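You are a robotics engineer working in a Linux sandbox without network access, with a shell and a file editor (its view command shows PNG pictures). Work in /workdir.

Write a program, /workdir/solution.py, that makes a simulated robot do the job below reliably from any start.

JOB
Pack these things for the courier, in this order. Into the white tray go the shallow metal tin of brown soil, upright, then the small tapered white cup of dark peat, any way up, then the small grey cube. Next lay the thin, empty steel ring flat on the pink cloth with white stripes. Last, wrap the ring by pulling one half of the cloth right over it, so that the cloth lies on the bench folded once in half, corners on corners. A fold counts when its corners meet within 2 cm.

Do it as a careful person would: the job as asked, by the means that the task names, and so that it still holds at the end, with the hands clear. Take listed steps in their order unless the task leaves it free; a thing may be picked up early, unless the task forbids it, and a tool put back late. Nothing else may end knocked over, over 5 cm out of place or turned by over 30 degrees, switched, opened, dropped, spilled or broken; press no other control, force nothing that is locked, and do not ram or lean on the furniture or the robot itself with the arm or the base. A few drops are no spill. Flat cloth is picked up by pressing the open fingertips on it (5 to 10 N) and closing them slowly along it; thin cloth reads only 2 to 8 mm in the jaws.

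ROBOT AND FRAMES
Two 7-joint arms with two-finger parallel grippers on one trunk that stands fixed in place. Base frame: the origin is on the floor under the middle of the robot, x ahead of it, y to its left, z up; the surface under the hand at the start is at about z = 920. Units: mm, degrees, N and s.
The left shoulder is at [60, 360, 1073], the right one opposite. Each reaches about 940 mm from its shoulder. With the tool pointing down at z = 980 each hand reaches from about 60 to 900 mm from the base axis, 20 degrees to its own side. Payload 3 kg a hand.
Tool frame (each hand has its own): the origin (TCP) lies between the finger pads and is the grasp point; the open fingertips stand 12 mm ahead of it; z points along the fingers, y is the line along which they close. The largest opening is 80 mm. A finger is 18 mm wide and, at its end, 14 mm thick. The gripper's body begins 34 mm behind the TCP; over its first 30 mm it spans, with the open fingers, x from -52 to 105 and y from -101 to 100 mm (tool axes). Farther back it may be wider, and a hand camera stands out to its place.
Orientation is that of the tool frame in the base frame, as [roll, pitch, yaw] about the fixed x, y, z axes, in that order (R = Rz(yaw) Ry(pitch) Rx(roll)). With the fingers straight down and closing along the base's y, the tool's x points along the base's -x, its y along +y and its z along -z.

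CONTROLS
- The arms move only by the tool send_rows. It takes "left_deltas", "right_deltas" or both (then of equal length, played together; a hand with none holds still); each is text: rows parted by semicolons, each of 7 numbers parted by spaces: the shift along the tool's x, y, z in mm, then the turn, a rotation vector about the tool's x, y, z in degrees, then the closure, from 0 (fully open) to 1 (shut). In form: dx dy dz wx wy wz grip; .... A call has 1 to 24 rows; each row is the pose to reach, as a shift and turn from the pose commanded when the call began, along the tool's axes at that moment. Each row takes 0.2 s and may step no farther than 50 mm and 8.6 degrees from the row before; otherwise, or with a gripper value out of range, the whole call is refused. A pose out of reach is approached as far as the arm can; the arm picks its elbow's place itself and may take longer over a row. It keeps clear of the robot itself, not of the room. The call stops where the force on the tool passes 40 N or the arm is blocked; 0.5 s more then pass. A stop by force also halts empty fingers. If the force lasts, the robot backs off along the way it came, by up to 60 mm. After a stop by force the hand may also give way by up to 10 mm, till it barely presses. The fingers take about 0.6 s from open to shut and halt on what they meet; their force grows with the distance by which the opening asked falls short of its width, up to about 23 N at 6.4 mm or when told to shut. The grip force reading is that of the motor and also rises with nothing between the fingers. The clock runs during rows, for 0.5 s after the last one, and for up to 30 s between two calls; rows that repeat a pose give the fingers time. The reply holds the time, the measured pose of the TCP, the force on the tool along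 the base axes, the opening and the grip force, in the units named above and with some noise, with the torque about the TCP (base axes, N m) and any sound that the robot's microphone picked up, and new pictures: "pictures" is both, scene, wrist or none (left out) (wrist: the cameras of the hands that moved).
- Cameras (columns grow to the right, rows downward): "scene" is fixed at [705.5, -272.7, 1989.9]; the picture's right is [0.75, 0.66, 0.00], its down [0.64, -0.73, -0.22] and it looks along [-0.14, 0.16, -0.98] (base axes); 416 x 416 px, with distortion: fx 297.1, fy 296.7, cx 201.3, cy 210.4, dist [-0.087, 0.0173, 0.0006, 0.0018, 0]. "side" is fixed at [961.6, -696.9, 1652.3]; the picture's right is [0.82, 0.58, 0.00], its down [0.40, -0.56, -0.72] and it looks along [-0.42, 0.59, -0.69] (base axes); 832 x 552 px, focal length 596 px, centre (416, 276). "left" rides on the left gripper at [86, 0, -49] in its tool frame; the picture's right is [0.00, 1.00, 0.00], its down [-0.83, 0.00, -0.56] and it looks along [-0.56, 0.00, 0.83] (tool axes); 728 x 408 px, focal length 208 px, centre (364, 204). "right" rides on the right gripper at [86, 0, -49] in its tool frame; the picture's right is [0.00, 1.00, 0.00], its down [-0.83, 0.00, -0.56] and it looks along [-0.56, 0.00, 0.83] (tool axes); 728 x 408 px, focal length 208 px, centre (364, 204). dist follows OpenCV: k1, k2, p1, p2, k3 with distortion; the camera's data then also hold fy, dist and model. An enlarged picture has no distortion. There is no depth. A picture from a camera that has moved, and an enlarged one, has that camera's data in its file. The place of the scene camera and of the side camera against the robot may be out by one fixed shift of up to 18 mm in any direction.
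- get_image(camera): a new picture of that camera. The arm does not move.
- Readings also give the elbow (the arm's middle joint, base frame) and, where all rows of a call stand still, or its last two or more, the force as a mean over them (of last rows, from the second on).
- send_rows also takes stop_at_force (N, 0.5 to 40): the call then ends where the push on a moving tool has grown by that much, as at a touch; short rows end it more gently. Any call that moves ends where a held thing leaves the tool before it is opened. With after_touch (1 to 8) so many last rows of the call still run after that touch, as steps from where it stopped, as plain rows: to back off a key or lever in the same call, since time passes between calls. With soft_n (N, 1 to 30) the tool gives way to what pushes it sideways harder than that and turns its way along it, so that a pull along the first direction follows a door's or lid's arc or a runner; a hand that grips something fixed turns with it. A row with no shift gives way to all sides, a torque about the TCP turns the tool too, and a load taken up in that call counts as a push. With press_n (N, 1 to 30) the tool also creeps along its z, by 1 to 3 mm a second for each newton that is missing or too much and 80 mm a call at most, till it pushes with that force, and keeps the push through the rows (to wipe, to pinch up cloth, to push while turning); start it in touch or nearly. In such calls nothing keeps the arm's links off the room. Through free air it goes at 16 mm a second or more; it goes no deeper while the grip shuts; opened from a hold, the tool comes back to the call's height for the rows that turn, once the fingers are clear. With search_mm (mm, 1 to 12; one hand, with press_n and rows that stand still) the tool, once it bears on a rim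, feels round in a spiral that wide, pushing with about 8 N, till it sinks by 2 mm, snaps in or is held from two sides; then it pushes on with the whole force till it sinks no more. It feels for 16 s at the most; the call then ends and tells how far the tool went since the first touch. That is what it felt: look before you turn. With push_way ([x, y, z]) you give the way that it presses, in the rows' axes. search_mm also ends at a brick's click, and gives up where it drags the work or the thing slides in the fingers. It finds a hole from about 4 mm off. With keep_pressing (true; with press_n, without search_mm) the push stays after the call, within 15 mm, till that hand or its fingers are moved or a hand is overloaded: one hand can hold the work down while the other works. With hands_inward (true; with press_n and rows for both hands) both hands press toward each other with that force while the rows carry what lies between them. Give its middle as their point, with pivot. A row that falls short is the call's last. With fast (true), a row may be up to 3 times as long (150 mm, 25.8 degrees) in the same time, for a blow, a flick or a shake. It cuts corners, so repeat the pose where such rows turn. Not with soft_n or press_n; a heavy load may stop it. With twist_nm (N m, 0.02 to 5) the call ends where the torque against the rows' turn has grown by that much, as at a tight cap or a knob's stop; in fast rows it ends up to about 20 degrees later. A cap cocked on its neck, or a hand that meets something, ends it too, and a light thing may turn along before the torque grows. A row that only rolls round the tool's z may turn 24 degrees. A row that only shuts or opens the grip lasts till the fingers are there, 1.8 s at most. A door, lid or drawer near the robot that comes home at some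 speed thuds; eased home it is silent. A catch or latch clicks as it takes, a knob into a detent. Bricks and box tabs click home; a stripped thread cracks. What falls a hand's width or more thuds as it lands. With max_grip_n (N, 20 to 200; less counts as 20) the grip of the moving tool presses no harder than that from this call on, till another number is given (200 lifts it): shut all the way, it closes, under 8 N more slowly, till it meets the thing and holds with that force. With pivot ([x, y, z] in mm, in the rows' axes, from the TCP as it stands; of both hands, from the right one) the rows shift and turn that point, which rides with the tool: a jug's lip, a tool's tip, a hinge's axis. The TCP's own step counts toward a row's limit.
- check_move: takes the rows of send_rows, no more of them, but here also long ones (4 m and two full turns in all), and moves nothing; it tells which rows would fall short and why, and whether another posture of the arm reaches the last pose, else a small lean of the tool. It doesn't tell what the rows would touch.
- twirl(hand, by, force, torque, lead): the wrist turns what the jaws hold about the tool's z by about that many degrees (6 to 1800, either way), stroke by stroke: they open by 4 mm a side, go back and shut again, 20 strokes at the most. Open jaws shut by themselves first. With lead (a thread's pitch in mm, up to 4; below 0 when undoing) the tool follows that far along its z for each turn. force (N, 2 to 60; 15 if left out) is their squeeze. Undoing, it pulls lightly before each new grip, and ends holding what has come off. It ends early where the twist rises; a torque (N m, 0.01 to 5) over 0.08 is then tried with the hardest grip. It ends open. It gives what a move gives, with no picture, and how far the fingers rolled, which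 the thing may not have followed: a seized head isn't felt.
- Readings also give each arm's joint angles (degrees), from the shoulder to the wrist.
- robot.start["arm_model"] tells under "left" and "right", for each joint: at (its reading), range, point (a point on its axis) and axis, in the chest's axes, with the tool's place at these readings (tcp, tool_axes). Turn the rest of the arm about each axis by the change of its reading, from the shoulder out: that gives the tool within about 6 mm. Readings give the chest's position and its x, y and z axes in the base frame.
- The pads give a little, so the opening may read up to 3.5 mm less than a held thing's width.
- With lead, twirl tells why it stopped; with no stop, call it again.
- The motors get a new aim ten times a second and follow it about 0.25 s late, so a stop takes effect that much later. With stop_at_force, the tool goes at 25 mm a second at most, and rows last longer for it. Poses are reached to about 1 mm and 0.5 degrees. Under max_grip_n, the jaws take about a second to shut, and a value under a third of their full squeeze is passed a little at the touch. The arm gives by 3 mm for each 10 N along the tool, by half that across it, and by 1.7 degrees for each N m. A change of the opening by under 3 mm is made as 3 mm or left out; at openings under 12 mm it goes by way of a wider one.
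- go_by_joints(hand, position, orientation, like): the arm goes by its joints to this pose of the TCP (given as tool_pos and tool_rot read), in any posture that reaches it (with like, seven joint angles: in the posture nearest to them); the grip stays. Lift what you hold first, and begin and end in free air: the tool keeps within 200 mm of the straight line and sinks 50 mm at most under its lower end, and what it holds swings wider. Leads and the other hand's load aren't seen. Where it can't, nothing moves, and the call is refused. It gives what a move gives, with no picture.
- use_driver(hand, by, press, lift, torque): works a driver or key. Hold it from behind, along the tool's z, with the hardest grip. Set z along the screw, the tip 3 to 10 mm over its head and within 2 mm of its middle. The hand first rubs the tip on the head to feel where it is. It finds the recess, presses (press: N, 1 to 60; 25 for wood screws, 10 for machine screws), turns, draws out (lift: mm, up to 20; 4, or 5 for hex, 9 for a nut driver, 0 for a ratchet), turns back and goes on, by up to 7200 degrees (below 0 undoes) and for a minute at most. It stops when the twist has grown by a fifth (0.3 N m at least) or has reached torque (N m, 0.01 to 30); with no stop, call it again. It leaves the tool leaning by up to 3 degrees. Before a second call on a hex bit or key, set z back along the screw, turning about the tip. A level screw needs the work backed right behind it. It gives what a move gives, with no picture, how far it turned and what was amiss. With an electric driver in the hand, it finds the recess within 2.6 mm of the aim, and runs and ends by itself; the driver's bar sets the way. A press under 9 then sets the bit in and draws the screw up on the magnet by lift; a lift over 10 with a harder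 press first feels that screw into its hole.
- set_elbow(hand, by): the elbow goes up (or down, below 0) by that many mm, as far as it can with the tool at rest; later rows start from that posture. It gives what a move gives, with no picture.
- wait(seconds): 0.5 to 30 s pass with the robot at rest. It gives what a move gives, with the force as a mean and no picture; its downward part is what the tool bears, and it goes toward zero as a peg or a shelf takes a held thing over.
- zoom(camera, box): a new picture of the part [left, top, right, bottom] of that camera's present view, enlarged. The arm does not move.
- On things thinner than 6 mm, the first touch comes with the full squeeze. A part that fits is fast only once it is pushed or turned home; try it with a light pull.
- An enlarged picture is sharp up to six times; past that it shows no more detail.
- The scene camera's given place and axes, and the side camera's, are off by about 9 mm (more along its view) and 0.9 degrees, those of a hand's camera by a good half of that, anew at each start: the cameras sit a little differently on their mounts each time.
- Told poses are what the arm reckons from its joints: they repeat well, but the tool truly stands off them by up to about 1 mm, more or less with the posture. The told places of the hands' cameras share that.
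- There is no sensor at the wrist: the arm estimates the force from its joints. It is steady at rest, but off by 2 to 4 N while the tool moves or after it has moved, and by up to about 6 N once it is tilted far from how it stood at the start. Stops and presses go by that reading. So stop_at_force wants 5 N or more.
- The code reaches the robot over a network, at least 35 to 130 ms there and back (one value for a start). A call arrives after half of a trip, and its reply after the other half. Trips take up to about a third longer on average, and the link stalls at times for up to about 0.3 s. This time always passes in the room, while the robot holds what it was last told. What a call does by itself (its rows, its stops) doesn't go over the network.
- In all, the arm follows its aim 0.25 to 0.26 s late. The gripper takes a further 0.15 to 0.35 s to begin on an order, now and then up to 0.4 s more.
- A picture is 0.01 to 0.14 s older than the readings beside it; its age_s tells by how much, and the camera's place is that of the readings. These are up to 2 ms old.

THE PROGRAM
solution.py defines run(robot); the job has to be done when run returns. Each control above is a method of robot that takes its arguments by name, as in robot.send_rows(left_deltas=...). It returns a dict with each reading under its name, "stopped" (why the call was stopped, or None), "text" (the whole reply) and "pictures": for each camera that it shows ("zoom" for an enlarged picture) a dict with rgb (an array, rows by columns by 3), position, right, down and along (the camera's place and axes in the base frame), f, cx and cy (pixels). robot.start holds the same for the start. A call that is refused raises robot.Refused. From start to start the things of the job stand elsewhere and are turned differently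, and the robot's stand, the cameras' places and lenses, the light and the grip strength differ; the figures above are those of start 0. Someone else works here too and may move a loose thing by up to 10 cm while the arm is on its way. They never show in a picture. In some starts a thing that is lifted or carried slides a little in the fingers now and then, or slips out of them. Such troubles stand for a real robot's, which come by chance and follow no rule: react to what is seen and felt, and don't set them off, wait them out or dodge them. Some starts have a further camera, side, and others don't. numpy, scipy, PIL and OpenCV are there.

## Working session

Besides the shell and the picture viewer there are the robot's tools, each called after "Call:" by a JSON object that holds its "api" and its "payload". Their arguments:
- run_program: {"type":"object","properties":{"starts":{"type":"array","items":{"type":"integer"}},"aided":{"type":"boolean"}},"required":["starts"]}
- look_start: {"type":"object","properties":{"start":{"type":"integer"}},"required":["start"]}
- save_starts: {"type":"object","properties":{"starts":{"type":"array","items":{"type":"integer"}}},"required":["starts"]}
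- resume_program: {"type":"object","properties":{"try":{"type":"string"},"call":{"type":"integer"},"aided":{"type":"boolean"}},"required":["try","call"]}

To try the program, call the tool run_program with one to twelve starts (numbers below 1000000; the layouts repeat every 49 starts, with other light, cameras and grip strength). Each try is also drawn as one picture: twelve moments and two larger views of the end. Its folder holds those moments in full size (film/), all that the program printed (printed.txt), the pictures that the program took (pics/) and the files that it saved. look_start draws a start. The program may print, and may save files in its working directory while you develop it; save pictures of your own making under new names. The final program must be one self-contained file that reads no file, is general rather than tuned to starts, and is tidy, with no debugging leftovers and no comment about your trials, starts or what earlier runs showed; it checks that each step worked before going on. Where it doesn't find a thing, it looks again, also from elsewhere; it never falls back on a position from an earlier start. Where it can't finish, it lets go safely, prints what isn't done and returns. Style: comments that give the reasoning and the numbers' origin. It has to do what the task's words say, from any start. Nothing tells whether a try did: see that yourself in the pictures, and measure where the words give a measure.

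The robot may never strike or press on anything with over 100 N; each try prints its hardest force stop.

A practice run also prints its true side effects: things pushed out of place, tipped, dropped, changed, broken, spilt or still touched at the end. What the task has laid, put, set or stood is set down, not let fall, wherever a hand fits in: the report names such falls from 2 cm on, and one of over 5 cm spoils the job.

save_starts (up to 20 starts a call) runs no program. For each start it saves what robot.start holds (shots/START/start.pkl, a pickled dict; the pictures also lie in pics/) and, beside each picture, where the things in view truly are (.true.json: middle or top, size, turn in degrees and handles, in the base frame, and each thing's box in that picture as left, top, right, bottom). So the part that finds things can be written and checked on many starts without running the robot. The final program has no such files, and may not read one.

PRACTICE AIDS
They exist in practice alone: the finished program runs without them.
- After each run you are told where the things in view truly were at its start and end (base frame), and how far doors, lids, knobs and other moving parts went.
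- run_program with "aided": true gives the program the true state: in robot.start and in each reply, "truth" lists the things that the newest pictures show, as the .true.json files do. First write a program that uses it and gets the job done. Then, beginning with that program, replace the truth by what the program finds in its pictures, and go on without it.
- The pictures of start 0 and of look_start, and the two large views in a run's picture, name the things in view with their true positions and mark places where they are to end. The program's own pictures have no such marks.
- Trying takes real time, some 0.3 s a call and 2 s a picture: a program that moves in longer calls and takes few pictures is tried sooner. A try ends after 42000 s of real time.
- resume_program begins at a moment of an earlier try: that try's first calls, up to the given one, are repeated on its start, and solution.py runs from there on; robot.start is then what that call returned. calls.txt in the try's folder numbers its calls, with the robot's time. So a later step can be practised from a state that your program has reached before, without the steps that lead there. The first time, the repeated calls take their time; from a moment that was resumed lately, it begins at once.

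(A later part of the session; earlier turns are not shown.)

```bash
cd /workdir/dev; sed -n 420,880p final.py
```

```text
    gx, gy = slopes(green)
    # Edges of at least 2.5 to 5 grey levels a millimetre; the weave has less.
    edges = cv2.Canny((64 * gx).astype(np.int16), (64 * gy).astype(np.int16), 160, 320, L2gradient=True)
    edges = (edges > 0) & sheet.grown(pink, 15) & sheet.shrunk(shown, 4)
    if edges.sum() < 300 or not pink.any():
        return None
    normals = np.c_[gx[edges], gy[edges]]
    outer = cv2.erode(green, sheet.disc(11))[edges] < 0.6 * np.median(green[pink])
    place, frame = view.frame()
    points = np.c_[sheet.places(edges), np.full(len(normals), sheet.z)]
    return (points - place) @ frame, normals / norm(normals)[:, None], outer


def calibrate(views, middle):
    """Set the cameras' mounts so that the cloth's edges fall together in all views.

    Returns whether they do: over half of them then have a partner within 3 mm.
    """
    cameras = list({id(view.camera): view.camera for view in views}.values())
    seen = [(view, *edges) for view in views if (edges := cloth_edges(view, middle))]
    if len(seen) < 4:
        return False
    # One more unknown for each view: how far bright parts bloom into dark ones.
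    doubt = np.concatenate([camera.doubt for camera in cameras] + [np.ones(len(seen))])
    x = np.zeros(len(doubt))

    def landing(view, rays, mount):
        place, frame = view.frame(mount)
        way = rays @ frame.T
        return place[:2] + way[:, :2] * (CLOTH_TOP - place[2]) / way[:, 2:]

    for gate in (70, 50, 35, 25, 16, 10, 6, 4, 3, 3):
        sets = []
        for k, (view, rays, normals, outer) in enumerate(seen):
            if gate > 20:  # the stripes repeat every 60 mm: leave them out till the fit is near
                rays, normals = rays[outer], normals[outer]
            first, bloom = 6 * cameras.index(view.camera), 6 * len(cameras) + k
            mount = x[first:first + 6]
            points = landing(view, rays, mount)
            rates = np.zeros((len(points), 2, len(x)))
            for i, step in enumerate(np.eye(6) * 0.01):
                rates[..., first + i] = (landing(view, rays, mount + step) - points) / 0.01
            rates[..., bloom] = normals
            points += x[bloom] * normals
            sets.append((points, normals, rates, cKDTree(np.c_[points, 2 * gate * normals])))
        matrix, pull, shares = np.diag(doubt ** -2.0), -x / doubt ** 2, []
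        for (pa, na, ra, ta), (pb, nb, rb, tb) in itertools.permutations(sets, 2):
            far, b = tb.query(ta.data[::6], distance_upper_bound=gate)
            a, b = 6 * np.flatnonzero(np.isfinite(far)), b[np.isfinite(far)]
            normals = (na[a] + nb[b]) / 2
            misses = ((pa[a] - pb[b]) * normals).sum(1)
            rates = np.einsum("ij,ijk->ik", normals, ra[a] - rb[b])
            weights = 1 / (gate ** 2 + 9 * misses ** 2)
            matrix += rates.T @ (rates * weights[:, None])
            pull -= rates.T @ (misses * weights)
            shares.append(6 * len(a) / max(1, min(len(pa), len(pb))))
        x += np.linalg.solve(matrix, pull)
    if np.mean(shares) < 0.5:
        return False
    for i, camera in enumerate(cameras):
        camera.mount = x[6 * i:6 * i + 6]
    for view in views:
        view.mask()
    return True


# ---------------------------------------------------------------- finding things


def edge_field(grey, cell):
    """Edge directions as (cos, sin) of the doubled angle, of length near 1 on any clear edge.

    Doubling makes both flanks of a thin rim count alike, on a dark bench as in a glare.
    """
    gx, gy = slopes(blur(np.log(grey + 25), 0.7))
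    size = np.hypot(gx, gy) + 1e-6
    width = max(0.7, 1.3 / cell)
    field = blur(np.dstack([(gx * gx - gy * gy) / size, 2 * gx * gy / size]), width)
    peak = cv2.dilate(blur(size, width), np.ones((2 * int(2 * width) + 1,) * 2, np.uint8))
    return field / (peak + 0.012 * cell)[..., None]  # 1.2 % a millimetre is grain, not an edge


def match(kind, views, middle, reach, cell, yaws, foot):
    """How well the kind's top fits at each place within reach: sheet, scores and best yaws."""
    margin = int(np.hypot(*kind.half) / cell) + 3
    sheet = Sheet(middle, reach + margin * cell, foot + kind.height, cell)
    weights = [view.weight(np.r_[sheet.middle, sheet.z]) for view in views]
    if reach > 200:  # no view is the best all over the bench
        weights = np.ones(len(views))
    sums = np.zeros((sheet.count, sheet.count, 4), np.float32)
    for view, weight in zip(views, weights):
        image, shown = view.plan(sheet)
        if shown.any():
            colours = Colours(image)
            shown &= ~sheet.shrunk(colours.blue, 3 + cell)  # the rail hides what is behind it
            layers = [edge_field(colours.grey, cell), colours.inside(kind), shown]
            sums += np.float32(weight) * shown[..., None] * np.dstack(layers)
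    means = sums / (sums[..., 3:] + np.float32(0.05 * max(weights) + 1e-9))
    size = 2 * margin + 1
    cells = (np.indices((size, size)).T - margin) * cell
    scores = []
    for yaw in yaws:
        model = Thing(kind, np.zeros(2), yaw)
        points, normals = model.outline(kind.rim, cell / 2)
        line = np.zeros((2, size, size), np.float32)
        column, row = np.round(points / cell + margin).astype(int).T
        for layer, values in zip(line, heading(2 * normals).T):
            np.add.at(layer, (row, column), values / len(points))
        core = (model.beside(cells) < -8).astype(np.float32)
        *edges, coloured, shown = (cv2.matchTemplate(means[..., i].copy(), kernel, cv2.TM_CCORR)
                                   for i, kernel in enumerate([*line, core / core.sum(), core / core.sum()]))
        # Most of what shows of the inside has to be of the right colour; half of a tray may be filled.
        colour = coloured / np.maximum(shown, 0.4) / (0.5 if kind is TRAY else 0.7)
        scores.append(sum(edges) * np.minimum(colour, 1))
    origin = sheet.place([margin, margin])
    return origin, np.max(scores, 0), np.asarray(yaws)[np.argmax(scores, 0)]


def match_lying(kind, views, sheet, tries):
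    """How well a lying thing fits at each [x, y, yaw]. Its outline differs from view to view."""
    (length, radius), taper = kind.half, kind.taper
    # The arcs of its two ends, its two sides and then its back: x is along its axis, z toward the camera.
    arc, x = heading(np.linspace(20, 160, 8)), np.linspace(-length, length, 6)[1:-1]
    points = np.vstack([np.c_[np.full(8, end), (radius + taper * end) * arc] for end in (-length, length)]
                       + [np.c_[x, side * (radius + taper * x), 0 * x] for side in (-1, 1)])
    tangents = np.vstack([np.c_[np.zeros(8), -arc[:, 1], arc[:, 0]]] * 2
                         + [np.tile([1, side * taper, 0], (4, 1)) for side in (-1, 1)])
    back = np.vstack([np.c_[np.full(4, end / 2), radius * arc[2:6]] for end in (-length, length)])
    middles = np.c_[tries[:, :2], np.full(len(tries), sheet.z)]
    along = np.c_[heading(tries[:, 2]), np.full(len(tries), taper)] / np.hypot(1, taper)
    edges, coloured, weights = 0, 0, 0.1
    for view in sorted(views, key=lambda view: -view.weight(middles).mean())[:5]:
        image, shown = view.plan(sheet)
        colours, eye, weight = Colours(image), view.frame()[0], view.weight(middles)
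        aside = np.cross(eye - middles, along)
        aside /= norm(aside)[:, None]
        frames = np.stack([along, aside, np.cross(along, aside)], 1)
        rays = [middles[:, None] - eye + part @ frames for part in (points, points + tangents, back)]
        first, second, third = (eye[:2] + ray[..., :2] * (sheet.z - eye[2]) / ray[..., 2:] for ray in rays)
        field = (edge_field(colours.grey, sheet.cell) * shown[..., None])[sheet.cells(first)]
        edges += weight * (field * heading(2 * bearing(second - first) + 180)).sum(-1).mean(1)
        coloured += weight * (colours.inside(kind) & shown)[sheet.cells(third)].mean(1)
        weights += weight * shown[sheet.cells(first)].mean(1)
    # A plain edge has one flank where a bright rim has two; 1.15 puts their scores on one scale.
    return 1.15 * edges / weights * np.minimum(coloured / weights / 0.8, 1)


def soil_ahead(tin, view):
    """The lying tin, turned so that its x is the open end, by the colour of the end that faces the camera."""
    yaw = tin.yaw + 180 * ((view.frame()[0][:2] - tin.xy) @ heading(tin.yaw) < 0)
    face = Sheet(tin.xy + (tin.kind.half[0] + 2) * heading(yaw), 4, tin.foot + tin.kind.half[1], 1.0)
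    r, g, b = view.plan(face)[0].mean((0, 1))
    # In soil each channel is a tenth over the next; the metal base mirrors grey, pink or blue.
    return replace(tin, yaw=yaw + 180 * (min(r - g, g - b) < 0.04 * (r + 5)))


def spot_lying(kind, views, middle, reach, others):
    """The best match for a lying thing: all places and turns are tried, then the best more finely."""
    span = np.arange(-reach, reach + 1, 5)
    tries = grid(middle[0] + span, middle[1] + span, np.arange(0, kind.period, 15))
    for other in others:
        tries = tries[other.gap(np.c_[tries[:, :2], np.full(len(tries), BENCH)]) > 8]
    for cell, kept, step in ((3.0, 300, 2.0), (1.5, 20, 1.0), (1.0, 1, 0.0)):
        scores = match_lying(kind, views, Sheet(middle, reach + 70, BENCH + 2 + kind.half[1], cell), tries)
        best = tries[np.argsort(-scores)[:kept]]
        tries = (best[:, None] + step * grid((-1, 0, 1), (-1, 0, 1), (-3, 0, 3))).reshape(-1, 3)
    return Thing(kind, best[0, :2], best[0, 2], score=scores.max())


def spot(kind, views, middle, reach, others, foot=BENCH):
    """The best match for a kind near a place and apart from the others: coarsely, then finely."""
    others = [other for other in others if other.kind != kind]
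    if kind.lying:
        return spot_lying(kind, views, middle, reach, others)
    others = [other for other in others if TRAY not in (kind, other.kind)]
    cell = 3.0 if kind is TRAY else 2.0
    step = np.degrees(1.6 * cell / np.hypot(*kind.half))  # moves the corners by 1.6 cells
    origin, scores, yaws = match(kind, views, middle, reach, cell, np.arange(0, kind.period or 1, step), foot)
    places = origin + cell * np.indices(scores.shape).T
    for other in others:
        scores[other.beside(places) < kind.half[1] - 10] = 0
    peaks = np.argwhere((scores == cv2.dilate(scores, np.ones((11, 11), np.uint8))) & (scores > 0.5 * scores.max()))
    best = Thing(kind, np.array(middle[:2], float))
    for row, column in sorted(peaks, key=lambda peak: -scores[tuple(peak)])[:4]:
        near = yaws[row, column] + step * np.linspace(-1, 1, 9) if kind.period else [0.0]
        corner, fine, fine_yaws = match(kind, views, places[row, column], 5, 0.7, near, foot)
        if fine.max() > best.score:
            top = np.argwhere(fine > 0.95 * fine.max()).mean(0)
            best = Thing(kind, corner + 0.7 * top[::-1], fine_yaws.flat[fine.argmax()], foot, float(fine.max()))
    return best


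def agreed(views, sheet, test):
    """For each cell: in how many views it passes the test, and how many show it."""
    passed, seen = np.zeros((2, sheet.count, sheet.count), int)
    for view in views:
        image, shown = view.plan(sheet)
        passed += test(Colours(image)) & shown
        seen += shown
    return passed, seen


def cloth_patch(views, sheet):
    """The cells that the cloth covers, by the vote of the views, and the cells that they show."""
    votes = np.zeros((sheet.count, sheet.count))
    seen = np.zeros(votes.shape, bool)
    for view in views:
        image, shown = view.plan(sheet)
        colours = Colours(image)
        pink = sheet.grown(sheet.shrunk(colours.pink & shown, 4), 4)
        if pink.any():
            # The stripes, one of them along an edge, are about 12 mm wide; white that is over
            # 20 mm wide is a glare or the tray.
            white = (colours.grey > 0.65 * np.median(colours.grey[pink])) & ~pink
            white &= ~sheet.grown(sheet.shrunk(white, 10), 12) & sheet.grown(pink, 15)
            votes += view.weight(sheet.points()) * shown * np.where(pink | white, 1, -1)
            seen |= shown
    patch = sheet.shrunk(sheet.grown(votes > 0, 3), 3)
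    return largest(sheet.grown(sheet.shrunk(patch, 2), 2)), seen


def farthest(places, way):
    """The place that lies farthest along this way."""
    reach = places @ way / norm(way)
    return places[reach > reach.max() - 2].mean(0)


def pinkness(views, sheet):
    """For each cell: 1 where the views show pink, -1 where they show something else, 0 if unseen."""
    votes = total = 0
    for view in views:
        image, shown = view.plan(sheet)
        weight = view.weight(sheet.points()) * shown
        votes, total = votes + weight * np.where(Colours(image).pink, 1, -1), total + weight
    return (votes / (total + 0.02)).astype(np.float32)


def pink_body(views, sheet):
    """The cells that the views show pink, without specks, and with the stripes between them."""
    pink = sheet.grown(sheet.shrunk(pinkness(views, sheet) > 0, 3), 3)
    return largest(sheet.shrunk(sheet.grown(pink, 12), 12))


def pink_corners(views, middle, half=340, cell=1.5):
    """The four corners of the cloth's pink, anticlockwise; None if no cloth is seen."""
    sheet = Sheet(middle, half, CLOTH_TOP, cell)
    places = sheet.places(pink_body(views, sheet))
    if len(places) * cell ** 2 < 130 * 130:  # more than a pink card
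        return None
    yaw = cv2.minAreaRect(places.astype(np.float32))[2]
    return np.array([farthest(places, heading(yaw + 45 + 90 * i)) for i in range(4)])


def cloth_corner(views, near, outward):
    """The cloth's corner that points this way, within 40 mm of a place; None if it isn't seen."""
    sheet = Sheet(near, 80, CLOTH_TOP, 1.0)
    patch, seen = cloth_patch(views, sheet)
    if patch.any():
        corner = farthest(sheet.places(patch), outward)
        if norm(corner - near) < 40 and not (norm(sheet.places(~seen) - corner) < 6).any():
            return corner
    return None


def pink_reach(views, place, way, width):
    """How far the pink reaches beyond a place, along a strip of this width; None if there is none."""
    sheet = Sheet(place, 70, CLOTH_TOP, 1.0)
    beyond, aside = ((sheet.places(pink_body(views, sheet)) - place) @ spin(bearing(way))).T
    beyond = beyond[abs(aside) < width / 2]
    return beyond[beyond > beyond.max() - 2].mean() if len(beyond) else None


class Cloth:
    """The cloth as it lay open: its corners, and its pink pattern, which no glare can add to."""
    SEARCH = 30  # half of the stripes' spacing

    def __init__(self, views, near):
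        self.pink = pink_corners(views, near)
        if self.pink is None:
            raise Trouble("the cloth is not to be seen")
        self.sheet = sheet = Sheet(self.pink.mean(0), 330, CLOTH_TOP, 1.0)
        self.pattern = pinkness(views, sheet)
        # A white stripe may run along an edge. Its median width is taken, as a glare spoils parts of it.
        hem = sheet.places(cloth_patch(views, sheet)[0] & ~pink_body(views, sheet))
        self.corners = self.pink.copy()
        for ends in ([0, 1], [1, 2], [2, 3], [3, 0]):
            a, b = self.pink[ends]
            outward, along = ((hem - a) @ spin(bearing(b - a) - 90)).T
            counts = np.histogram(along[abs(outward) < 25], 10, (0, norm(b - a)))[0]
            self.corners[ends] += np.median(counts) / (norm(b - a) / 10) * heading(bearing(b - a) - 90)
        self.middle = self.corners.mean(0)
        self.side = norm(self.corners - np.roll(self.corners, 1, 0)).mean()

    def bulge(self, views, place, outward):
        """The edges are wavy: how far the one that should pass through this place lies beyond it."""
        reach = pink_reach(views, place, outward, 18)  # the width of a finger
        hem = ((self.corners - self.pink) @ outward).max()
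        return 0.0 if reach is None else np.clip(reach + hem, -12, 12)

    def shift(self, views, place, half=60):
        """How far the cloth round this place has moved since; None if that can't be told."""
        now = pinkness(views, Sheet(place, half, CLOTH_TOP, 1.0))
        size = len(now) + 2 * self.SEARCH
        then = cv2.getRectSubPix(self.pattern, (size, size), tuple(map(float, place - self.sheet.origin[:2])))
        scores = cv2.matchTemplate(then, now, cv2.TM_CCORR) / (abs(now).sum() + 1)
        best = self.SEARCH - np.argwhere(scores > scores.max() - 0.01)[:, ::-1]
        # A score of 0.7 is 85 % of the cells alike. With an edge out of sight the peak is a long ridge.
        clear = scores.max() > 0.7 and np.ptp(best, axis=0).max() < 15 and abs(best).max() < self.SEARCH
        return best.mean(0) if clear else None


def find_clutter(views, known):
    """Bags, bungs and the like (up to 30 mm high), and wooden things (the stamp: 80 mm)."""
    def patch(height, test):
        sheet = Sheet(AREA_MIDDLE, AREA_HALF, BENCH + height, 4.0)
        passed, seen = agreed(views, sheet, test)
        apart = np.all([near(sheet.points() - [0, 0, height]) > 25 for near in known], 0)
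        # A glare lies elsewhere in each view, so only real things pass in nearly all of them.
        return sheet, sheet.grown(sheet.shrunk((passed >= 0.8 * seen) & (seen > 2) & apart, 4), 10)

    return [Clutter(*patch(10, lambda colours: colours.warm | (colours.grey > 160) & ~colours.pink), 30),
            Clutter(*patch(50, lambda colours: colours.warm), 80)]


def find_rail(views):
    """Fit the rail so that the rays along the border of its blue just graze it."""
    sheet = Sheet(AREA_MIDDLE + [200, 0], AREA_HALF + 300, BENCH + 20, 6.0)
    passed, seen = agreed(views, sheet, lambda colours: colours.blue | (colours.grey > 170))
    blue = agreed(views, sheet, lambda colours: colours.blue)[0]
    # The sockets on it are white. The fit starts from the blue patch that all views agree on.
    patch = largest(sheet.shrunk((passed == seen) & (blue >= 2), 6))
    if patch.sum() * sheet.cell ** 2 < 200 * 200:
        return None
    places = sheet.places(patch)
    starts, ways = [], []
    for view in views:
        mask = largest(cv2.morphologyEx(Colours(view.rgb).blue.astype(np.uint8), cv2.MORPH_OPEN, np.ones((3, 3))))
        if mask.sum() > 2000:
            pixels = cv2.findContours(mask.astype(np.uint8), cv2.RETR_EXTERNAL, cv2.CHAIN_APPROX_NONE)[0][0][::3, 0]
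            pixels = pixels[view.open[pixels[:, 1], pixels[:, 0]] > 0]
            place, frame = view.frame()
            ways.append(np.c_[pixels, np.ones(len(pixels))] @ np.linalg.inv(view.lens).T @ frame.T)
            starts.append(np.tile(place, (len(pixels), 1)))
    starts, ways = np.vstack(starts)[:, None], np.vstack(ways)[:, None]
    heights = BENCH + np.linspace(0, Rail.HEIGHT, 14)[:, None]
    rays = starts + ways * (heights - starts[..., 2:]) / ways[..., 2:]
    rays = rays[(ways[:, 0, 2] < 0) & (norm(rays[:, 0, :2]) < 1300)]

    def misses(x):
        return Rail(x[:2], x[2]).gap(rays).min(1).clip(-60, 60)

    def guess(yaw):
        along, across = ((places @ spin(yaw)).T)
        near_side = np.percentile(across, 1 if across.mean() > 0 else 99)
        return np.r_[spin(yaw) @ [np.percentile(along, 0.5), near_side + np.sign(across.mean()) * Rail.FOOT], yaw]

    x = min(map(guess, range(-90, 90, 4)), key=lambda x: np.minimum(abs(misses(x)), 25).sum())
    for scale in (10, 2):
        x = least_squares(misses, x, loss="cauchy", f_scale=scale, x_scale=[1, 1, 0.2]).x
    return Rail(x[:2], x[2])


# ---------------------------------------------------------------- the arms


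def wrist(hand, poses):
    """Where the forearm ends. From the arm's model: 207 mm behind the TCP, 88 mm off its axis."""
    along = axes(poses)[..., 2]
    flange = poses[..., :3] - 207 * along
    back = SHOULDER[hand] - flange
    back -= (back * along).sum(-1, keepdims=True) * along
    return flange + 88 * back / norm(back)[..., None]


def forearm(hand, poses):
    """Points under the forearm, which is 110 mm thick and bows sideways. At worst it lies level."""
    joint = wrist(hand, poses)
    frame = spin(bearing(SHOULDER[hand] - joint))
    level = joint[:, None, :2] + grid(range(0, 161, 40), range(-80, 81, 40)) @ np.swapaxes(frame, -1, -2)
    return np.dstack([level, np.broadcast_to(joint[:, 2:] - 60, level.shape[:2])])


def twist(hand, poses):
    """About what the last joint reads; it runs from -209 to 119."""
    return SIDE[hand] * (poses[..., 3] - bearing(poses[..., :2] - SHOULDER[hand][:2]))


def unwound(hand, poses, near=-45):
    """The poses with their yaw counted so that the last joint reads as near as can be to this."""
    poses = np.array(poses, float)
    poses[..., 3] -= SIDE[hand] * 360 * np.round((twist(hand, poses) - near) / 360)
    return poses


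def strain(hand, poses):
    """A cost that is 0 for easy poses, about 10 at the arm's limits and steep beyond them."""
    span = norm(wrist(hand, poses) - SHOULDER[hand])  # 719 when stretched, 170 when folded up
    excess = np.stack([(span - 680) / 32, (260 - span) / 80, (abs(twist(hand, poses) + 45) - 125) / 27])
    return 10 * (np.maximum(excess, 0) ** 3).sum(0) + 100 * (excess > 1.1).any(0)


def drawn_in(hand, pose):
    """The pose, drawn toward the shoulder till the arm has 70 mm of reach to spare."""
    pose = unwound(hand, pose)
    while norm(wrist(hand, pose) - SHOULDER[hand]) > 650:
        pose[:2] -= 10 * unit(pose[:2] - SHOULDER[hand][:2])
    return pose


def steps(path, pace):
    """Poses along the path's straight legs, no farther apart than pace (mm, degrees, mm of opening)."""
    poses = []
    for a, b in zip(path, path[1:]):
        count = max(norm(b[:3] - a[:3]) / pace[0], norm(b[3:5] - a[3:5]) / pace[1], abs(b[5] - a[5]) / pace[2])
        if count > 0.05:
            poses.extend(np.linspace(a, b, int(np.ceil(count)) + 1)[1:])
    return np.array(poses or path[-1:])


# Steps for a row of 0.2 s. The robot allows 50 mm and 8.6 degrees.
BRISK, STEADY, GENTLE = (45, 8, 80), (28, 6, 80), (10, 3, 80)


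def paced(path, pace):
    """Poses along a path, one to a row. The arm lags by a row, so it rests a row at each bend."""
    return np.vstack([[*steps([a, b], pace), b] for a, b in zip(path, path[1:]) if abs(a - b).max() > 2] or path[-1:])


class Rig:
    """The robot, moved by poses in the base frame."""

    def __init__(self, robot):
        self.robot = robot
        self.pose = {hand: np.r_[np.zeros(5), 80.0] for hand in HANDS}
        self.frame = {}
        self.load = {hand: None for hand in HANDS}  # points of what a hand holds, in its frame
        self.note(robot.start)
        pictures = robot.start["pictures"]
        # The job sheet tells how far off the cameras' given places and axes may be.
        self.cameras = {hand: Camera(pictures[hand]["rgb"], 4, 0.5) for hand in HANDS}
        self.cameras["scene"] = Camera(pictures["scene"]["rgb"], 20, 1)
        self.scene = pictures["scene"]

    def note(self, reply):
        self.reading = reply
        for hand in HANDS:
            frame = Rotation.from_euler("xyz", reply[hand + "_tool_rot"], degrees=True).as_matrix()
            yaw, tilt = bearing(frame[:2, 1]) - 90, bearing(np.array([-frame[2, 2], frame[2, 0]]))
            pose = np.r_[reply[hand + "_tool_pos"], yaw, tilt, self.pose[hand][5]]
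            self.pose[hand] = unwound(hand, pose, reply[hand + "_joint angles"][6])
            self.frame[hand] = frame

    def width(self, hand):
        return self.reading[hand + "_grip_width"]

    def rows(self, hand, poses):
        """The poses as rows for the robot, which count from the tool as it stands."""
        frame = self.frame[hand]
        turns = Rotation.from_matrix(frame.T @ axes(poses)).as_rotvec(degrees=True)
        for before, turn in zip(turns, turns[1:]):
            if norm(turn - before) > 270:  # past half a turn, go on the same way round
```

```bash
cd /workdir/dev; sed -n 880,1340p final.py
```

```text
            if norm(turn - before) > 270:  # past half a turn, go on the same way round
                turn -= 360 * unit(turn)
        table = np.c_[(poses[:, :3] - self.pose[hand][:3]) @ frame, turns, 1 - poses[:, 5].clip(0, 80) / 80]
        return "; ".join(" ".join(f"{value:.3f}" for value in row) for row in table)

    def can_follow(self, *stages):
        """Ask the robot whether it can make these moves, each a path for one hand or both, in turn."""
        poses = {hand: [pose] for hand, pose in self.pose.items()}
        for paths in stages:
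            for hand, path in paths.items():
                poses[hand].extend(paced([poses[hand][-1], *path], BRISK))
            count = max(map(len, poses.values()))
            for rows in poses.values():
                rows.extend(rows[-1:] * (count - len(rows)))
        # The check takes 24 rows, of any length: the bends, and the rest spread evenly.
        moving = np.diff(list(poses.values()), axis=1).any(2)
        bends = 1 + np.flatnonzero((moving[:, :-1] & ~moving[:, 1:]).any(0))[:20]
        some = np.union1d(bends, np.linspace(count - 1, 1, 24 - len(bends)).round()).astype(int)
        reply = self.robot.check_move(**{hand + "_deltas": self.rows(hand, np.array(rows)[some])
                                         for hand, rows in poses.items()})
        return "fall short" not in reply["text"]

    def play(self, poses, **options):
        """Send each hand its poses, one to a row. Returns why they were cut short, or None."""
        count = max(map(len, poses.values()))
        calls = int(np.ceil(count / 24))
        for numbers in np.array_split(np.arange(count), calls):
            part = {hand: rows[np.minimum(numbers, len(rows) - 1)] for hand, rows in poses.items()}
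            reply = self.robot.send_rows(**{hand + "_deltas": self.rows(hand, rows) for hand, rows in part.items()},
                                         **options)
            for hand, rows in part.items():
                self.pose[hand][5] = rows[-1, 5]
            self.note(reply)
            if reply["stopped"] or "out of reach" in reply["text"]:
                return reply["stopped"] or "out of reach"
        return None

    def tried(self, paths, pace=BRISK):
        """Take each hand along its path. Returns whether they got there."""
        return not self.play({hand: paced([self.pose[hand], *path], pace) for hand, path in paths.items()})

    def move(self, paths, pace=BRISK):
        if not self.tried(paths, pace):
            raise Trouble(f"a move was cut short ({self.reading['stopped'] or 'out of reach'})")

    def lower(self, hand, pose):
        """Go over the pose and slowly down to it, or to a touch. Returns by how much it fell short."""
        start = self.pose[hand]
        # 7 N is just over what the force reading is off by while the arm moves.
        self.play({hand: steps([start, at_height(pose, start[2] - 5), pose], (5, 3, 80))}, stop_at_force=7)
        return self.pose[hand][2] - pose[2]

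    def jaws(self, hand, opening, **options):
        """Open or shut the jaws; such a row lasts till they are there. Returns their width."""
        self.play({hand: opened(self.pose[hand], opening)[None]}, **options)
        return self.width(hand)

    def parts(self):
        """The convex parts of both arms, for leaving them out of pictures."""
        parts = []
        ball = grid(*[(-55, 55)] * 3)  # the links are about 110 mm thick
        for hand, pose in self.pose.items():
            held = [] if self.load[hand] is None else [self.load[hand]]
            parts += [carried(part, pose) for part in fingers(self.width(hand)) + BODY + held]
            # The last joint tells which way the wrist lies. The forearm bows round it on the inner side.
            flange, last = pose[:3] - 207 * axes(pose)[:, 2], self.reading[hand + "_joint angles"][6]
            back, outward = heading(np.array([last, last + 90])) * (1, SIDE[hand]) @ axes(pose).T[:2]
            elbow, joint = np.array(self.reading[hand + "_elbow"]), flange + 88 * back
            bow = joint - 75 * outward
            for link in ([SHOULDER[hand], elbow], [elbow, joint, bow, (elbow + 2 * bow) / 3], [joint, flange]):
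                parts.append(np.vstack([point + ball for point in link]))
        return parts

    def view(self, hand, picture=None):
        picture = picture or self.robot.get_image(camera=hand)["pictures"][hand]
        return View(self.cameras[hand], picture, self.parts())

    def scene_view(self, middle, half):
        """The scene camera's view of a square of the bench; enlarged, it has no distortion."""
        scene = self.scene
        corners = np.c_[middle + grid((-half, half), (-half, half)), np.full(4, BENCH)] - scene["position"]
        q = corners @ np.array([scene["right"], scene["down"], scene["along"]]).T
        pixels = (scene["f"] * q[:, :2] / q[:, 2:] + [scene["cx"], scene["cy"]]).clip(0, scene["rgb"].shape[1::-1])
        box = [int(value) for value in (*pixels.min(0), *pixels.max(0))]
        return View(self.cameras["scene"], self.robot.zoom(camera="scene", box=box)["pictures"]["zoom"], self.parts())


# ---------------------------------------------------------------- planning

HOPELESS = 80  # a cost that means a collision of some millimetres, or a pose out of reach
GRAZE = 25  # the cost of a gap of 1 mm; any nearer, a finger may catch the wall that a fallen thing lies at
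HOVER = 45  # from this far over a thing the hand's camera sees all of its top
CARRY = 45  # a load's foot goes this far over the bench: 15 mm over the tray's rim
TILTS = (0, 10, 20, 30, 40, -10, -15, -20, -30)  # leaning clears the rail and lengthens the reach


def crowding(points, obstacles, margin=5.0):
    """A cost for each set of points: 30 for a touch, and a third of that for each margin more."""
    return sum(30 * np.exp(-obstacle.gap(points).min(-1) / margin) for obstacle in obstacles)


def arm_crowding(hand, poses, obstacles, margin=5.0, load=None):
    """The crowding of the hand and the forearm at each pose, the bench's share included."""
    points = hand_points(poses[:, 5].max())
    body = carried(np.vstack(BODY), poses)
    bench = 30 * np.exp((BENCH - body[..., 2].min(-1)) / margin)
    points = carried(points if load is None else np.vstack([points, load]), poses)
    standing = [obstacle for obstacle in obstacles if not isinstance(obstacle, Column)]
    return bench + crowding(points, obstacles, margin) + crowding(forearm(hand, poses), standing, margin)


def cheapest(poses, costs, rest):
    """The best pose, with its cost. The dear rest of the cost is reckoned only where it can matter."""
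    order, best = np.argsort(costs), (np.inf, None)
    for start in range(0, len(order), 100):
        batch = order[start:start + 100]
        if costs[batch[0]] > min(best[0], HOPELESS):
            break
        totals = costs[batch] + rest(poses[batch])
        if totals.min() < min(best[0], HOPELESS):
            best = totals.min(), poses[batch[totals.argmin()]]
    return best


def best_grip(hand, thing, tilt, obstacles):
    """The best pose with this tilt for taking hold of a thing, with its cost."""
    kind = thing.kind
    # Beside the rail a thing may be taken off its middle, and one with sides also a little askew:
    # the jaws then turn it square.
    if kind.period:
        side, skew, offset = grid(range(0, 360, 90), range(-20, 21, 5), range(-20, 21, 5)).T
        yaw, slant = thing.yaw + side + skew, np.radians(abs(skew))
        # A lying cup is rather taken across its axis. Its ends slant, so it is 12 mm longer in the jaws.
        endwise = kind.lying * (side % 180 > 0)
        width = 2 * (kind.half[1] / np.cos(slant) + (abs(offset) + 9) * np.tan(slant)) + 12 * endwise
        costs = 0.25 * (abs(skew) + abs(offset)) + 5 * (abs(offset) > 15) + 12 * endwise
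        costs += HOPELESS * ((width > 70) | kind.lying & (abs(offset) > 5))
    else:
        yaw, offset = grid(range(0, 360, 10), (-6, 0, 6)).T
        width, costs = np.full(len(yaw), 2 * kind.half[1]), abs(offset)
    lean = np.radians(abs(tilt))
    height = max(kind.grip, 12 * np.cos(lean) + 9.5 * np.sin(lean) + 4)  # the tips stay 4 mm up
    poses = np.c_[thing.xy + offset[:, None] * heading(yaw), np.tile([thing.foot + height, 0, tilt], (len(yaw), 1)),
                  np.minimum(width + 16, 80)]
    poses[:, 3] = yaw
    poses = unwound(hand, poses)
    # With the camera's side down, the camera sees the thing at a poor angle.
    costs = costs + strain(hand, poses) + max(0.06 * tilt, -0.2 * tilt) + 0.004 * abs(twist(hand, poses))

    def rest(batch):
        # The room that the fingers sweep counts too, or they might close over the tray's thin wall.
        swept = np.vstack(fingers(2 * kind.half[1]) + fingers(2 * kind.half[1] + 14))
        tight = arm_crowding(hand, batch, obstacles, load=swept)
        tight += HOPELESS * kind.lying * (tight > GRAZE)
        return tight + crowding(carried(np.vstack(BODY), batch), [thing], 2.5)

    return cheapest(poses, costs, rest)


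def holding(thing, grip, pose):
    """The thing as it stands when the hand that took it at the grip is at this pose."""
    turn = pose[3] - grip[3]
    return replace(thing, xy=pose[:2] + spin(turn) @ (thing.xy - grip[:2]), yaw=thing.yaw + turn,
                   foot=thing.foot + pose[2] - grip[2])


def load_points(thing, grip):
    return (thing.points() - grip[:3]) @ axes(grip)


def best_set_down(hand, thing, grip, places, obstacles, reserved):
    """The best pose, with its cost, for setting a held thing down on one of the places.

    The tilt stays that of the grip, so the thing stays upright. The reserved things aren't
    there yet: the fingers may use their room, the thing may not.
    """
    number, turn = grid(range(len(places)), range(0, 360, 15)).T
    offset = norm(thing.xy - grip[:2]) * heading(bearing(thing.xy - grip[:2]) + turn)
    poses = np.tile(opened(grip, 2 * thing.kind.half[1] + 10), (len(turn), 1))
    poses[:, :2] = places[number.astype(int), :2] - offset
    poses[:, 2] += places[0, 2] - thing.foot
    poses[:, 3] += turn
    poses = unwound(hand, poses)
    load = load_points(thing, grip)
    tips = np.vstack(fingers(poses[0, 5]))[::2]
    costs = (strain(hand, poses) + 0.006 * abs(poses[:, 3] - grip[3])
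             + crowding(carried(load, poses), [*obstacles, *reserved], 4)
             + 0.5 * crowding(carried(tips, poses), obstacles, 4))
    return cheapest(poses, costs, lambda batch: arm_crowding(hand, batch, obstacles, 4))


def best_transfer(thing, places, obstacles, reserved, barred):
    """The hand, the grip and the pose for setting down that serve best together."""
    grips = [(*best_grip(hand, thing, tilt, obstacles), hand) for hand in HANDS for tilt in TILTS
             if (hand, tilt) not in barred]
    best = (np.inf, None)
    for cost, grip, hand in sorted(grips, key=lambda option: option[0]):
        cost += 0.02 * max(0, -SIDE[hand] * thing.xy[1])  # each hand rather keeps to its side
        if cost < best[0] - 1:
            more, end = best_set_down(hand, thing, grip, places, obstacles, reserved)
            best = min(best, (cost + more, hand, grip, end), key=lambda option: option[0])
    if best[1] is None:
        raise Trouble(f"no hand has the room and the reach for the {thing.kind.name}")
    return best[1:]


def best_peek(tin, obstacles):
    """The hand and the pose over a lying tin from which the camera sees one of its ends."""
    def cost(option):
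        hand, pose = option
        return strain(hand, pose) + arm_crowding(hand, pose[None], obstacles)[0]

    return min(((hand, unwound(hand, np.r_[tin.xy, tin.foot + tin.kind.height + HOVER, tin.yaw + side, 0, 80]))
                for hand in HANDS for side in (0, 180)), key=cost)


def best_righting(tin, place, obstacles):
    """The hand, the grip and the pose for standing a lying tin up at a place.

    The jaws take it across and swing it about their own line, as far as the hand clears the bench.
    Past 25 degrees it tips onto its base anyway; the farther it is swung, the softer it settles.
    """
    options = []
    swings = ((180, -15, 50), (180, 0, 50), (0, 40, -25), (0, 20, -25))  # the camera's side, and two tilts
    for hand, (side, tilt, swung) in itertools.product(HANDS, swings):
        grip = np.r_[tin.xy, tin.foot + tin.kind.grip, tin.yaw + side, tilt, 2 * tin.kind.half[1] + 14]
        poses = unwound(hand, [grip, *(np.r_[place, BENCH + 27, yaw, swung, 80] for yaw in range(0, 360, 15))])
        costs = strain(hand, poses) + 0.006 * abs(poses[:, 3] - poses[0, 3]) - 0.1 * abs(swung - tilt)
        tight = arm_crowding(hand, poses[:1], obstacles)[0]
        ends = costs[1:] + arm_crowding(hand, poses[1:], obstacles)
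        if tight < GRAZE:
            options.append((costs[0] + tight + ends.min(), hand, poses[0], poses[1 + ends.argmin()]))
    cost, *best = min(options, key=lambda option: option[0], default=[np.inf])
    if cost > HOPELESS:
        raise Trouble("the tin lies on its side where no hand can stand it up")
    return best


def route(hand, start, goal, obstacles, least=0, load=None, ground=None):
    """A path from pose to pose, as low and short as leaves room: up, across by one bend, and down.

    It rises by least or more. A load rather stays over the ground, a hull known to be bench.
    """
    way = goal - start
    aside = heading(bearing(way) + 90)
    rises = [rise for rise in (0, 15, 35, 60, 100, 150) if rise >= least]
    options = []
    for rise, along, swerve, turn in grid(rises, (0.2, 0.5, 0.8), range(-150, 151, 50), (0, 0.5, 1)):
        z = min(start[2], goal[2]) + rise
        bend = np.r_[start[:2] + along * way[:2] + swerve * aside, max(z, start[2] + along * way[2]),
                     start[3:5] + turn * way[3:5], goal[5]]
        path = [at_height(start, max(start[2], z)), bend, at_height(goal, max(goal[2], z)), goal]
        legs = np.diff([start, *path], axis=0)
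        cost = 0.15 * np.maximum(norm(legs[:, :3]) / STEADY[0], norm(legs[:, 3:5]) / STEADY[1]).sum() + 0.02 * rise
        if load is not None:  # what slips falls far from a height, and farther past the bench's edge
            cost += 0.3 * rise + max(0, (ground.equations @ np.r_[bend[:2], 1]).max())
        options.append((cost, path))
    ends = np.array([start, goal])  # what is tight there can't be helped
    tight, strained = arm_crowding(hand, ends, obstacles, 7, load).max(), strain(hand, ends).max()
    best = (np.inf, None)
    for cost, path in sorted(options, key=lambda option: option[0]):
        if cost > best[0] - 1:
            break
        poses = steps(path[:3], (20, 12, 80))
        crowd = arm_crowding(hand, poses, obstacles, 7, load)
        cost += max(crowd.max() - tight, 0) + 0.1 * crowd.sum() + 3 * max(strain(hand, poses).max() - strained, 0)
        best = min(best, (cost, path), key=lambda option: option[0])
    return best[1]


def best_hook(ring, obstacles):
    """The hand and the two poses for hooking a fingertip into a far ring and drawing it nearer."""
    options = []
    for hand in HANDS:
        way = ring.xy - SHOULDER[hand][:2]
        # By the arm's model, a tilt of 50 gives the longest reach that keeps the hand off the bench:
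        # 930 mm. The tips' lower edge, 15 mm under the TCP, then dips 8 mm in behind the near wall.
        reach = min(norm(way) - 18, 928)
        poses = unwound(hand, [np.r_[SHOULDER[hand][:2] + (reach - drawn) * unit(way), BENCH + RING.height + 7,
                                     bearing(way) + 180, 50, 0] for drawn in (0, 30, 60)])
        # The forearm lies low then, and must not pass over the tray's load.
        cost = arm_crowding(hand, poses, obstacles).max() + 2 * (norm(way) - 18 - reach)
        options.append((cost, hand, poses[0], poses[-1]))
    cost, *best = min(options, key=lambda option: option[0])
    if cost > HOPELESS / 2:
        raise Trouble("the ring lies out of reach")
    return best


# Seats in the tray's frame. They leave each thing about 10 mm all round, and its fingers too.
SEATS = {TIN: (0, -36), CUP: (-45, 28), CUBE: (45, 28)}


def seats(tray, away, packed):
    """The things at their seats, mirrored to suit what is packed and keep the tall cube from a place."""
    def mirrored(signs):
        return {kind: Thing(kind, tray.xy + spin(tray.yaw) @ (seat * signs), tray.yaw, TRAY_FLOOR)
                for kind, seat in SEATS.items()}

    def cost(things):
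        return 5 * sum(norm(things[thing.kind].xy - thing.xy) for thing in packed) - norm(things[CUBE].xy - away)

    return min(map(mirrored, grid((-1, 1), (-1, 1))), key=cost)


def tray_places(tray, kind):
    """Places on the tray's floor where the thing fits."""
    room = np.subtract(TRAY.half, TRAY_WALL + kind.half[0] + 5)
    places = tray.xy + grid(*(np.linspace(-half, half, int(half / 4) + 1) for half in room)) @ spin(tray.yaw).T
    return np.c_[places, np.full(len(places), TRAY_FLOOR)]


class Fold:
    """One way of folding: for each hand, the corner that it takes and the one that this goes onto."""
    # The jaws close across the edge. The outer fingertip has to stand 0 to 7 mm on the cloth: with
    # less the cloth pleats, with more the tab that the pinch turns over won't open again.
    OPENING, EDGE_INSET = 28, 17
    SIDE_INSET = 30  # nearer to the side, the corner curls over
    # The fingertips, 12 mm below the TCP, pinch on the cloth, and let go high enough for the tab to
    # drop out. The cloth that hangs from them then lays the pinched spot 18 mm ahead of the TCP.
    PINCH_Z, RELEASE_Z, LEAD = CLOTH_TOP + 12, CLOTH_TOP + 25, 18
    # The jaws then open to 40 mm and go on by this much, so that the rear finger strokes the tab flat.
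    STROKE, STROKE_OPENING = 47, 40
    ARC = 105  # the free half is 135 mm long; a lower arc leaves it slack, so the other half lies still

    def __init__(self, source, target):
        self.source, self.target = dict(zip(HANDS, source)), dict(zip(HANDS, target))
        self.middle = np.mean([source, target], (0, 1))
        self.inset = dict.fromkeys(HANDS, self.EDGE_INSET)  # of the pinch, from the corner
        # Cloth is never quite square, and doesn't shear: a half can only be mirrored in a crease.
        # The corners miss least if that is halfway between square to the sides and along the edges.
        along = unit(np.sum(target - source, 0))
        edge = unit(source[0] + target[0] - source[1] - target[1])
        self.way = unit(2 * along - (along @ edge) * edge)
        self.left = unit(edge - (edge @ self.way) * self.way)

    def mirrored(self, place):
        return place - 2 * ((place - self.middle) @ self.way) * self.way

    def pose(self, hand, corner, along, z, tilt, opening):
        """A pose by a corner, with the jaws closing along the fold's way and the camera outward."""
        outward = SIDE[hand] * self.left
        xy = corner + along * self.way - self.SIDE_INSET * outward
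        return unwound(hand, np.r_[xy, z, bearing(-outward), tilt, opening])

    def ends(self, hand, obstacles):
        """The cost, and the poses of the pinch and the release at the tilts that suit them best."""
        def best(corner, along, z, dislike, stroke):
            poses, strokes = (
                np.array([self.pose(hand, corner, *place, tilt, opening) for tilt in range(-20, 21, 5)])
                for *place, opening in ((along, z, self.OPENING), (along + stroke, self.PINCH_Z, self.STROKE_OPENING)))
            costs = dislike * abs(poses[:, 4]) + np.max(
                [strain(hand, part) + arm_crowding(hand, part, obstacles) for part in (poses, strokes)], 0)
            return costs.min(), poses[costs.argmin()]

        source, inset = self.source[hand], self.inset[hand]
        cost, pinch = best(source, inset, self.PINCH_Z, 0.4, 0)
        more, release = best(self.mirrored(source), -inset - self.LEAD, self.RELEASE_Z, 0.2, self.STROKE)
        return cost + more, pinch, release

    def arc(self, pinch, release, first, last):
        """Poses along the arc from one angle to another, with the jaws shut."""
        angles = np.radians(np.linspace(first, last, int(abs(last - first) / 10) + 1))[:, None]
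        poses = pinch + (release - pinch) * (1 - np.cos(angles)) / 2
        poses[:, 2] += self.ARC * np.sin(angles[:, 0])
        poses[:, 5] = 0
        return poses

    def ring_place(self):
        """On the half that stays, with its side 10 mm from the crease.

        There the cloth rises for the bend anyway. Nearer to the edge, the ring pulls the corners in.
        """
        return self.middle + (RING.half[0] + 10) * self.way


def folds(corners):
    """The ways of folding for which the hands stand side by side, each on its own side."""
    for i in range(4):
        a, b, c, d = np.roll(corners, i, 0)
        source, target = np.array([[a, b], [d, c]] if a[1] > b[1] else [[b, a], [c, d]])
        if abs(bearing(source[0] - source[1]) - 90) < 60:
            yield Fold(source, target)


# ---------------------------------------------------------------- the job

# A score is the share of an outline that shows as an edge. Stray edges line up with under half of it.
FOUND, SURE = 0.47, 0.55
GRIP_REACH = 905  # from the shoulder, at a tilt of 40
PARK = {hand: np.array([330, 480 * SIDE[hand], 1220, -45 * SIDE[hand], 10, 80.0]) for hand in HANDS}
# Two stands for the first look, counted from the cloth's middle. They turn the cameras every
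# way, which is what tells a mount's errors from the cloth's place.
STANDS = [{"left": (0, 180, 1260, -90, 25, 80), "right": (10, -300, 1260, 20, 15, 80)},
          {"left": (-120, 490, 1270, -10, 12, 80), "right": (0, -80, 1260, 90, 25, 80)}]


class Job:
    def __init__(self, robot):
        self.rig = Rig(robot)
        self.fixed = [Column(hand) for hand in HANDS]
        self.things = {}
        self.cloth = None
        self.ground = None  # the hull of what stands on the bench
        self.way = None  # the way in which the cloth's free half will go

    # ---- looking

    def obstacles(self, without=None):
        return self.fixed + [thing for kind, thing in self.things.items() if kind != without]

    def ways(self, goals):
        """The moves, one after another, that take the hands to these poses without their meeting."""
        rig = self.rig
        for least in (0, 150):
            paths = {hand: route(hand, rig.pose[hand], goal, self.obstacles(), least) for hand, goal in goals.items()}
            singly = [{hand: path} for hand, path in paths.items()]
            for stages in [[paths]] + [singly, singly[::-1]] * (len(paths) - 1):
                if rig.can_follow(*stages):
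                    return stages
        raise Trouble("the arms find no way there")

    def go(self, goals):
        """Take empty hands to their poses. A hand that is given none gets out of the way."""
        rig = self.rig
        goals = {hand: unwound(hand, goals.get(hand, PARK[hand])) for hand in sorted(HANDS, key=goals.__contains__)}
        for _ in range(3):
            left = {hand: goal for hand, goal in goals.items() if abs(goal - rig.pose[hand]).max() > 5}
            if not left or all(rig.tried(stage) for stage in self.ways(left)):
                return
        raise Trouble("the arms are held up on their way")

    def carry_route(self, hand, kind, load, start, end, before=()):
        """The lowest way that the arm can follow with a load, from one pose to just over another."""
        above = opened(at_height(end, end[2] + CARRY - (kind is not RING) * (TRAY_FLOOR - BENCH)), 0)
        for least in (0, 60, 100, 150):
            path = route(hand, start, above, self.obstacles(kind), least, load, self.ground)
            if self.rig.can_follow({hand: [*before, start, *path, end]}):
                return path
        raise Trouble(f"the arm finds no way for the {kind.name}")

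    def look(self, middle, *hands):
        return [self.rig.view(hand) for hand in hands] + [self.rig.scene_view(middle, 230)]

    def note(self, thing):
        """Keep a thing's place. What lies in the tray goes along with it."""
        tray = self.things.get(TRAY)
        inside = tray and {kind: other for kind, other in {**self.things, thing.kind: thing}.items()
                           if kind is not TRAY and tray.beside(other.xy) < 0}
        if inside and thing.kind is TRAY:
            turn = wrap(thing.yaw - tray.yaw, TRAY.period)
            for kind, other in inside.items():
                xy = thing.xy + spin(turn) @ (other.xy - tray.xy)
                self.things[kind] = replace(other, xy=xy, yaw=other.yaw + turn)
        self.things[thing.kind] = replace(thing, foot=TRAY_FLOOR if thing.kind in (inside or ()) else BENCH)

    def update(self, views, middle, held=None):
        """Note where the things near this place are now. Returns the kinds that were seen."""
        seen = []
        for kind in sorted(self.things, key=lambda kind: kind is not TRAY):
            old = self.things[kind]
```

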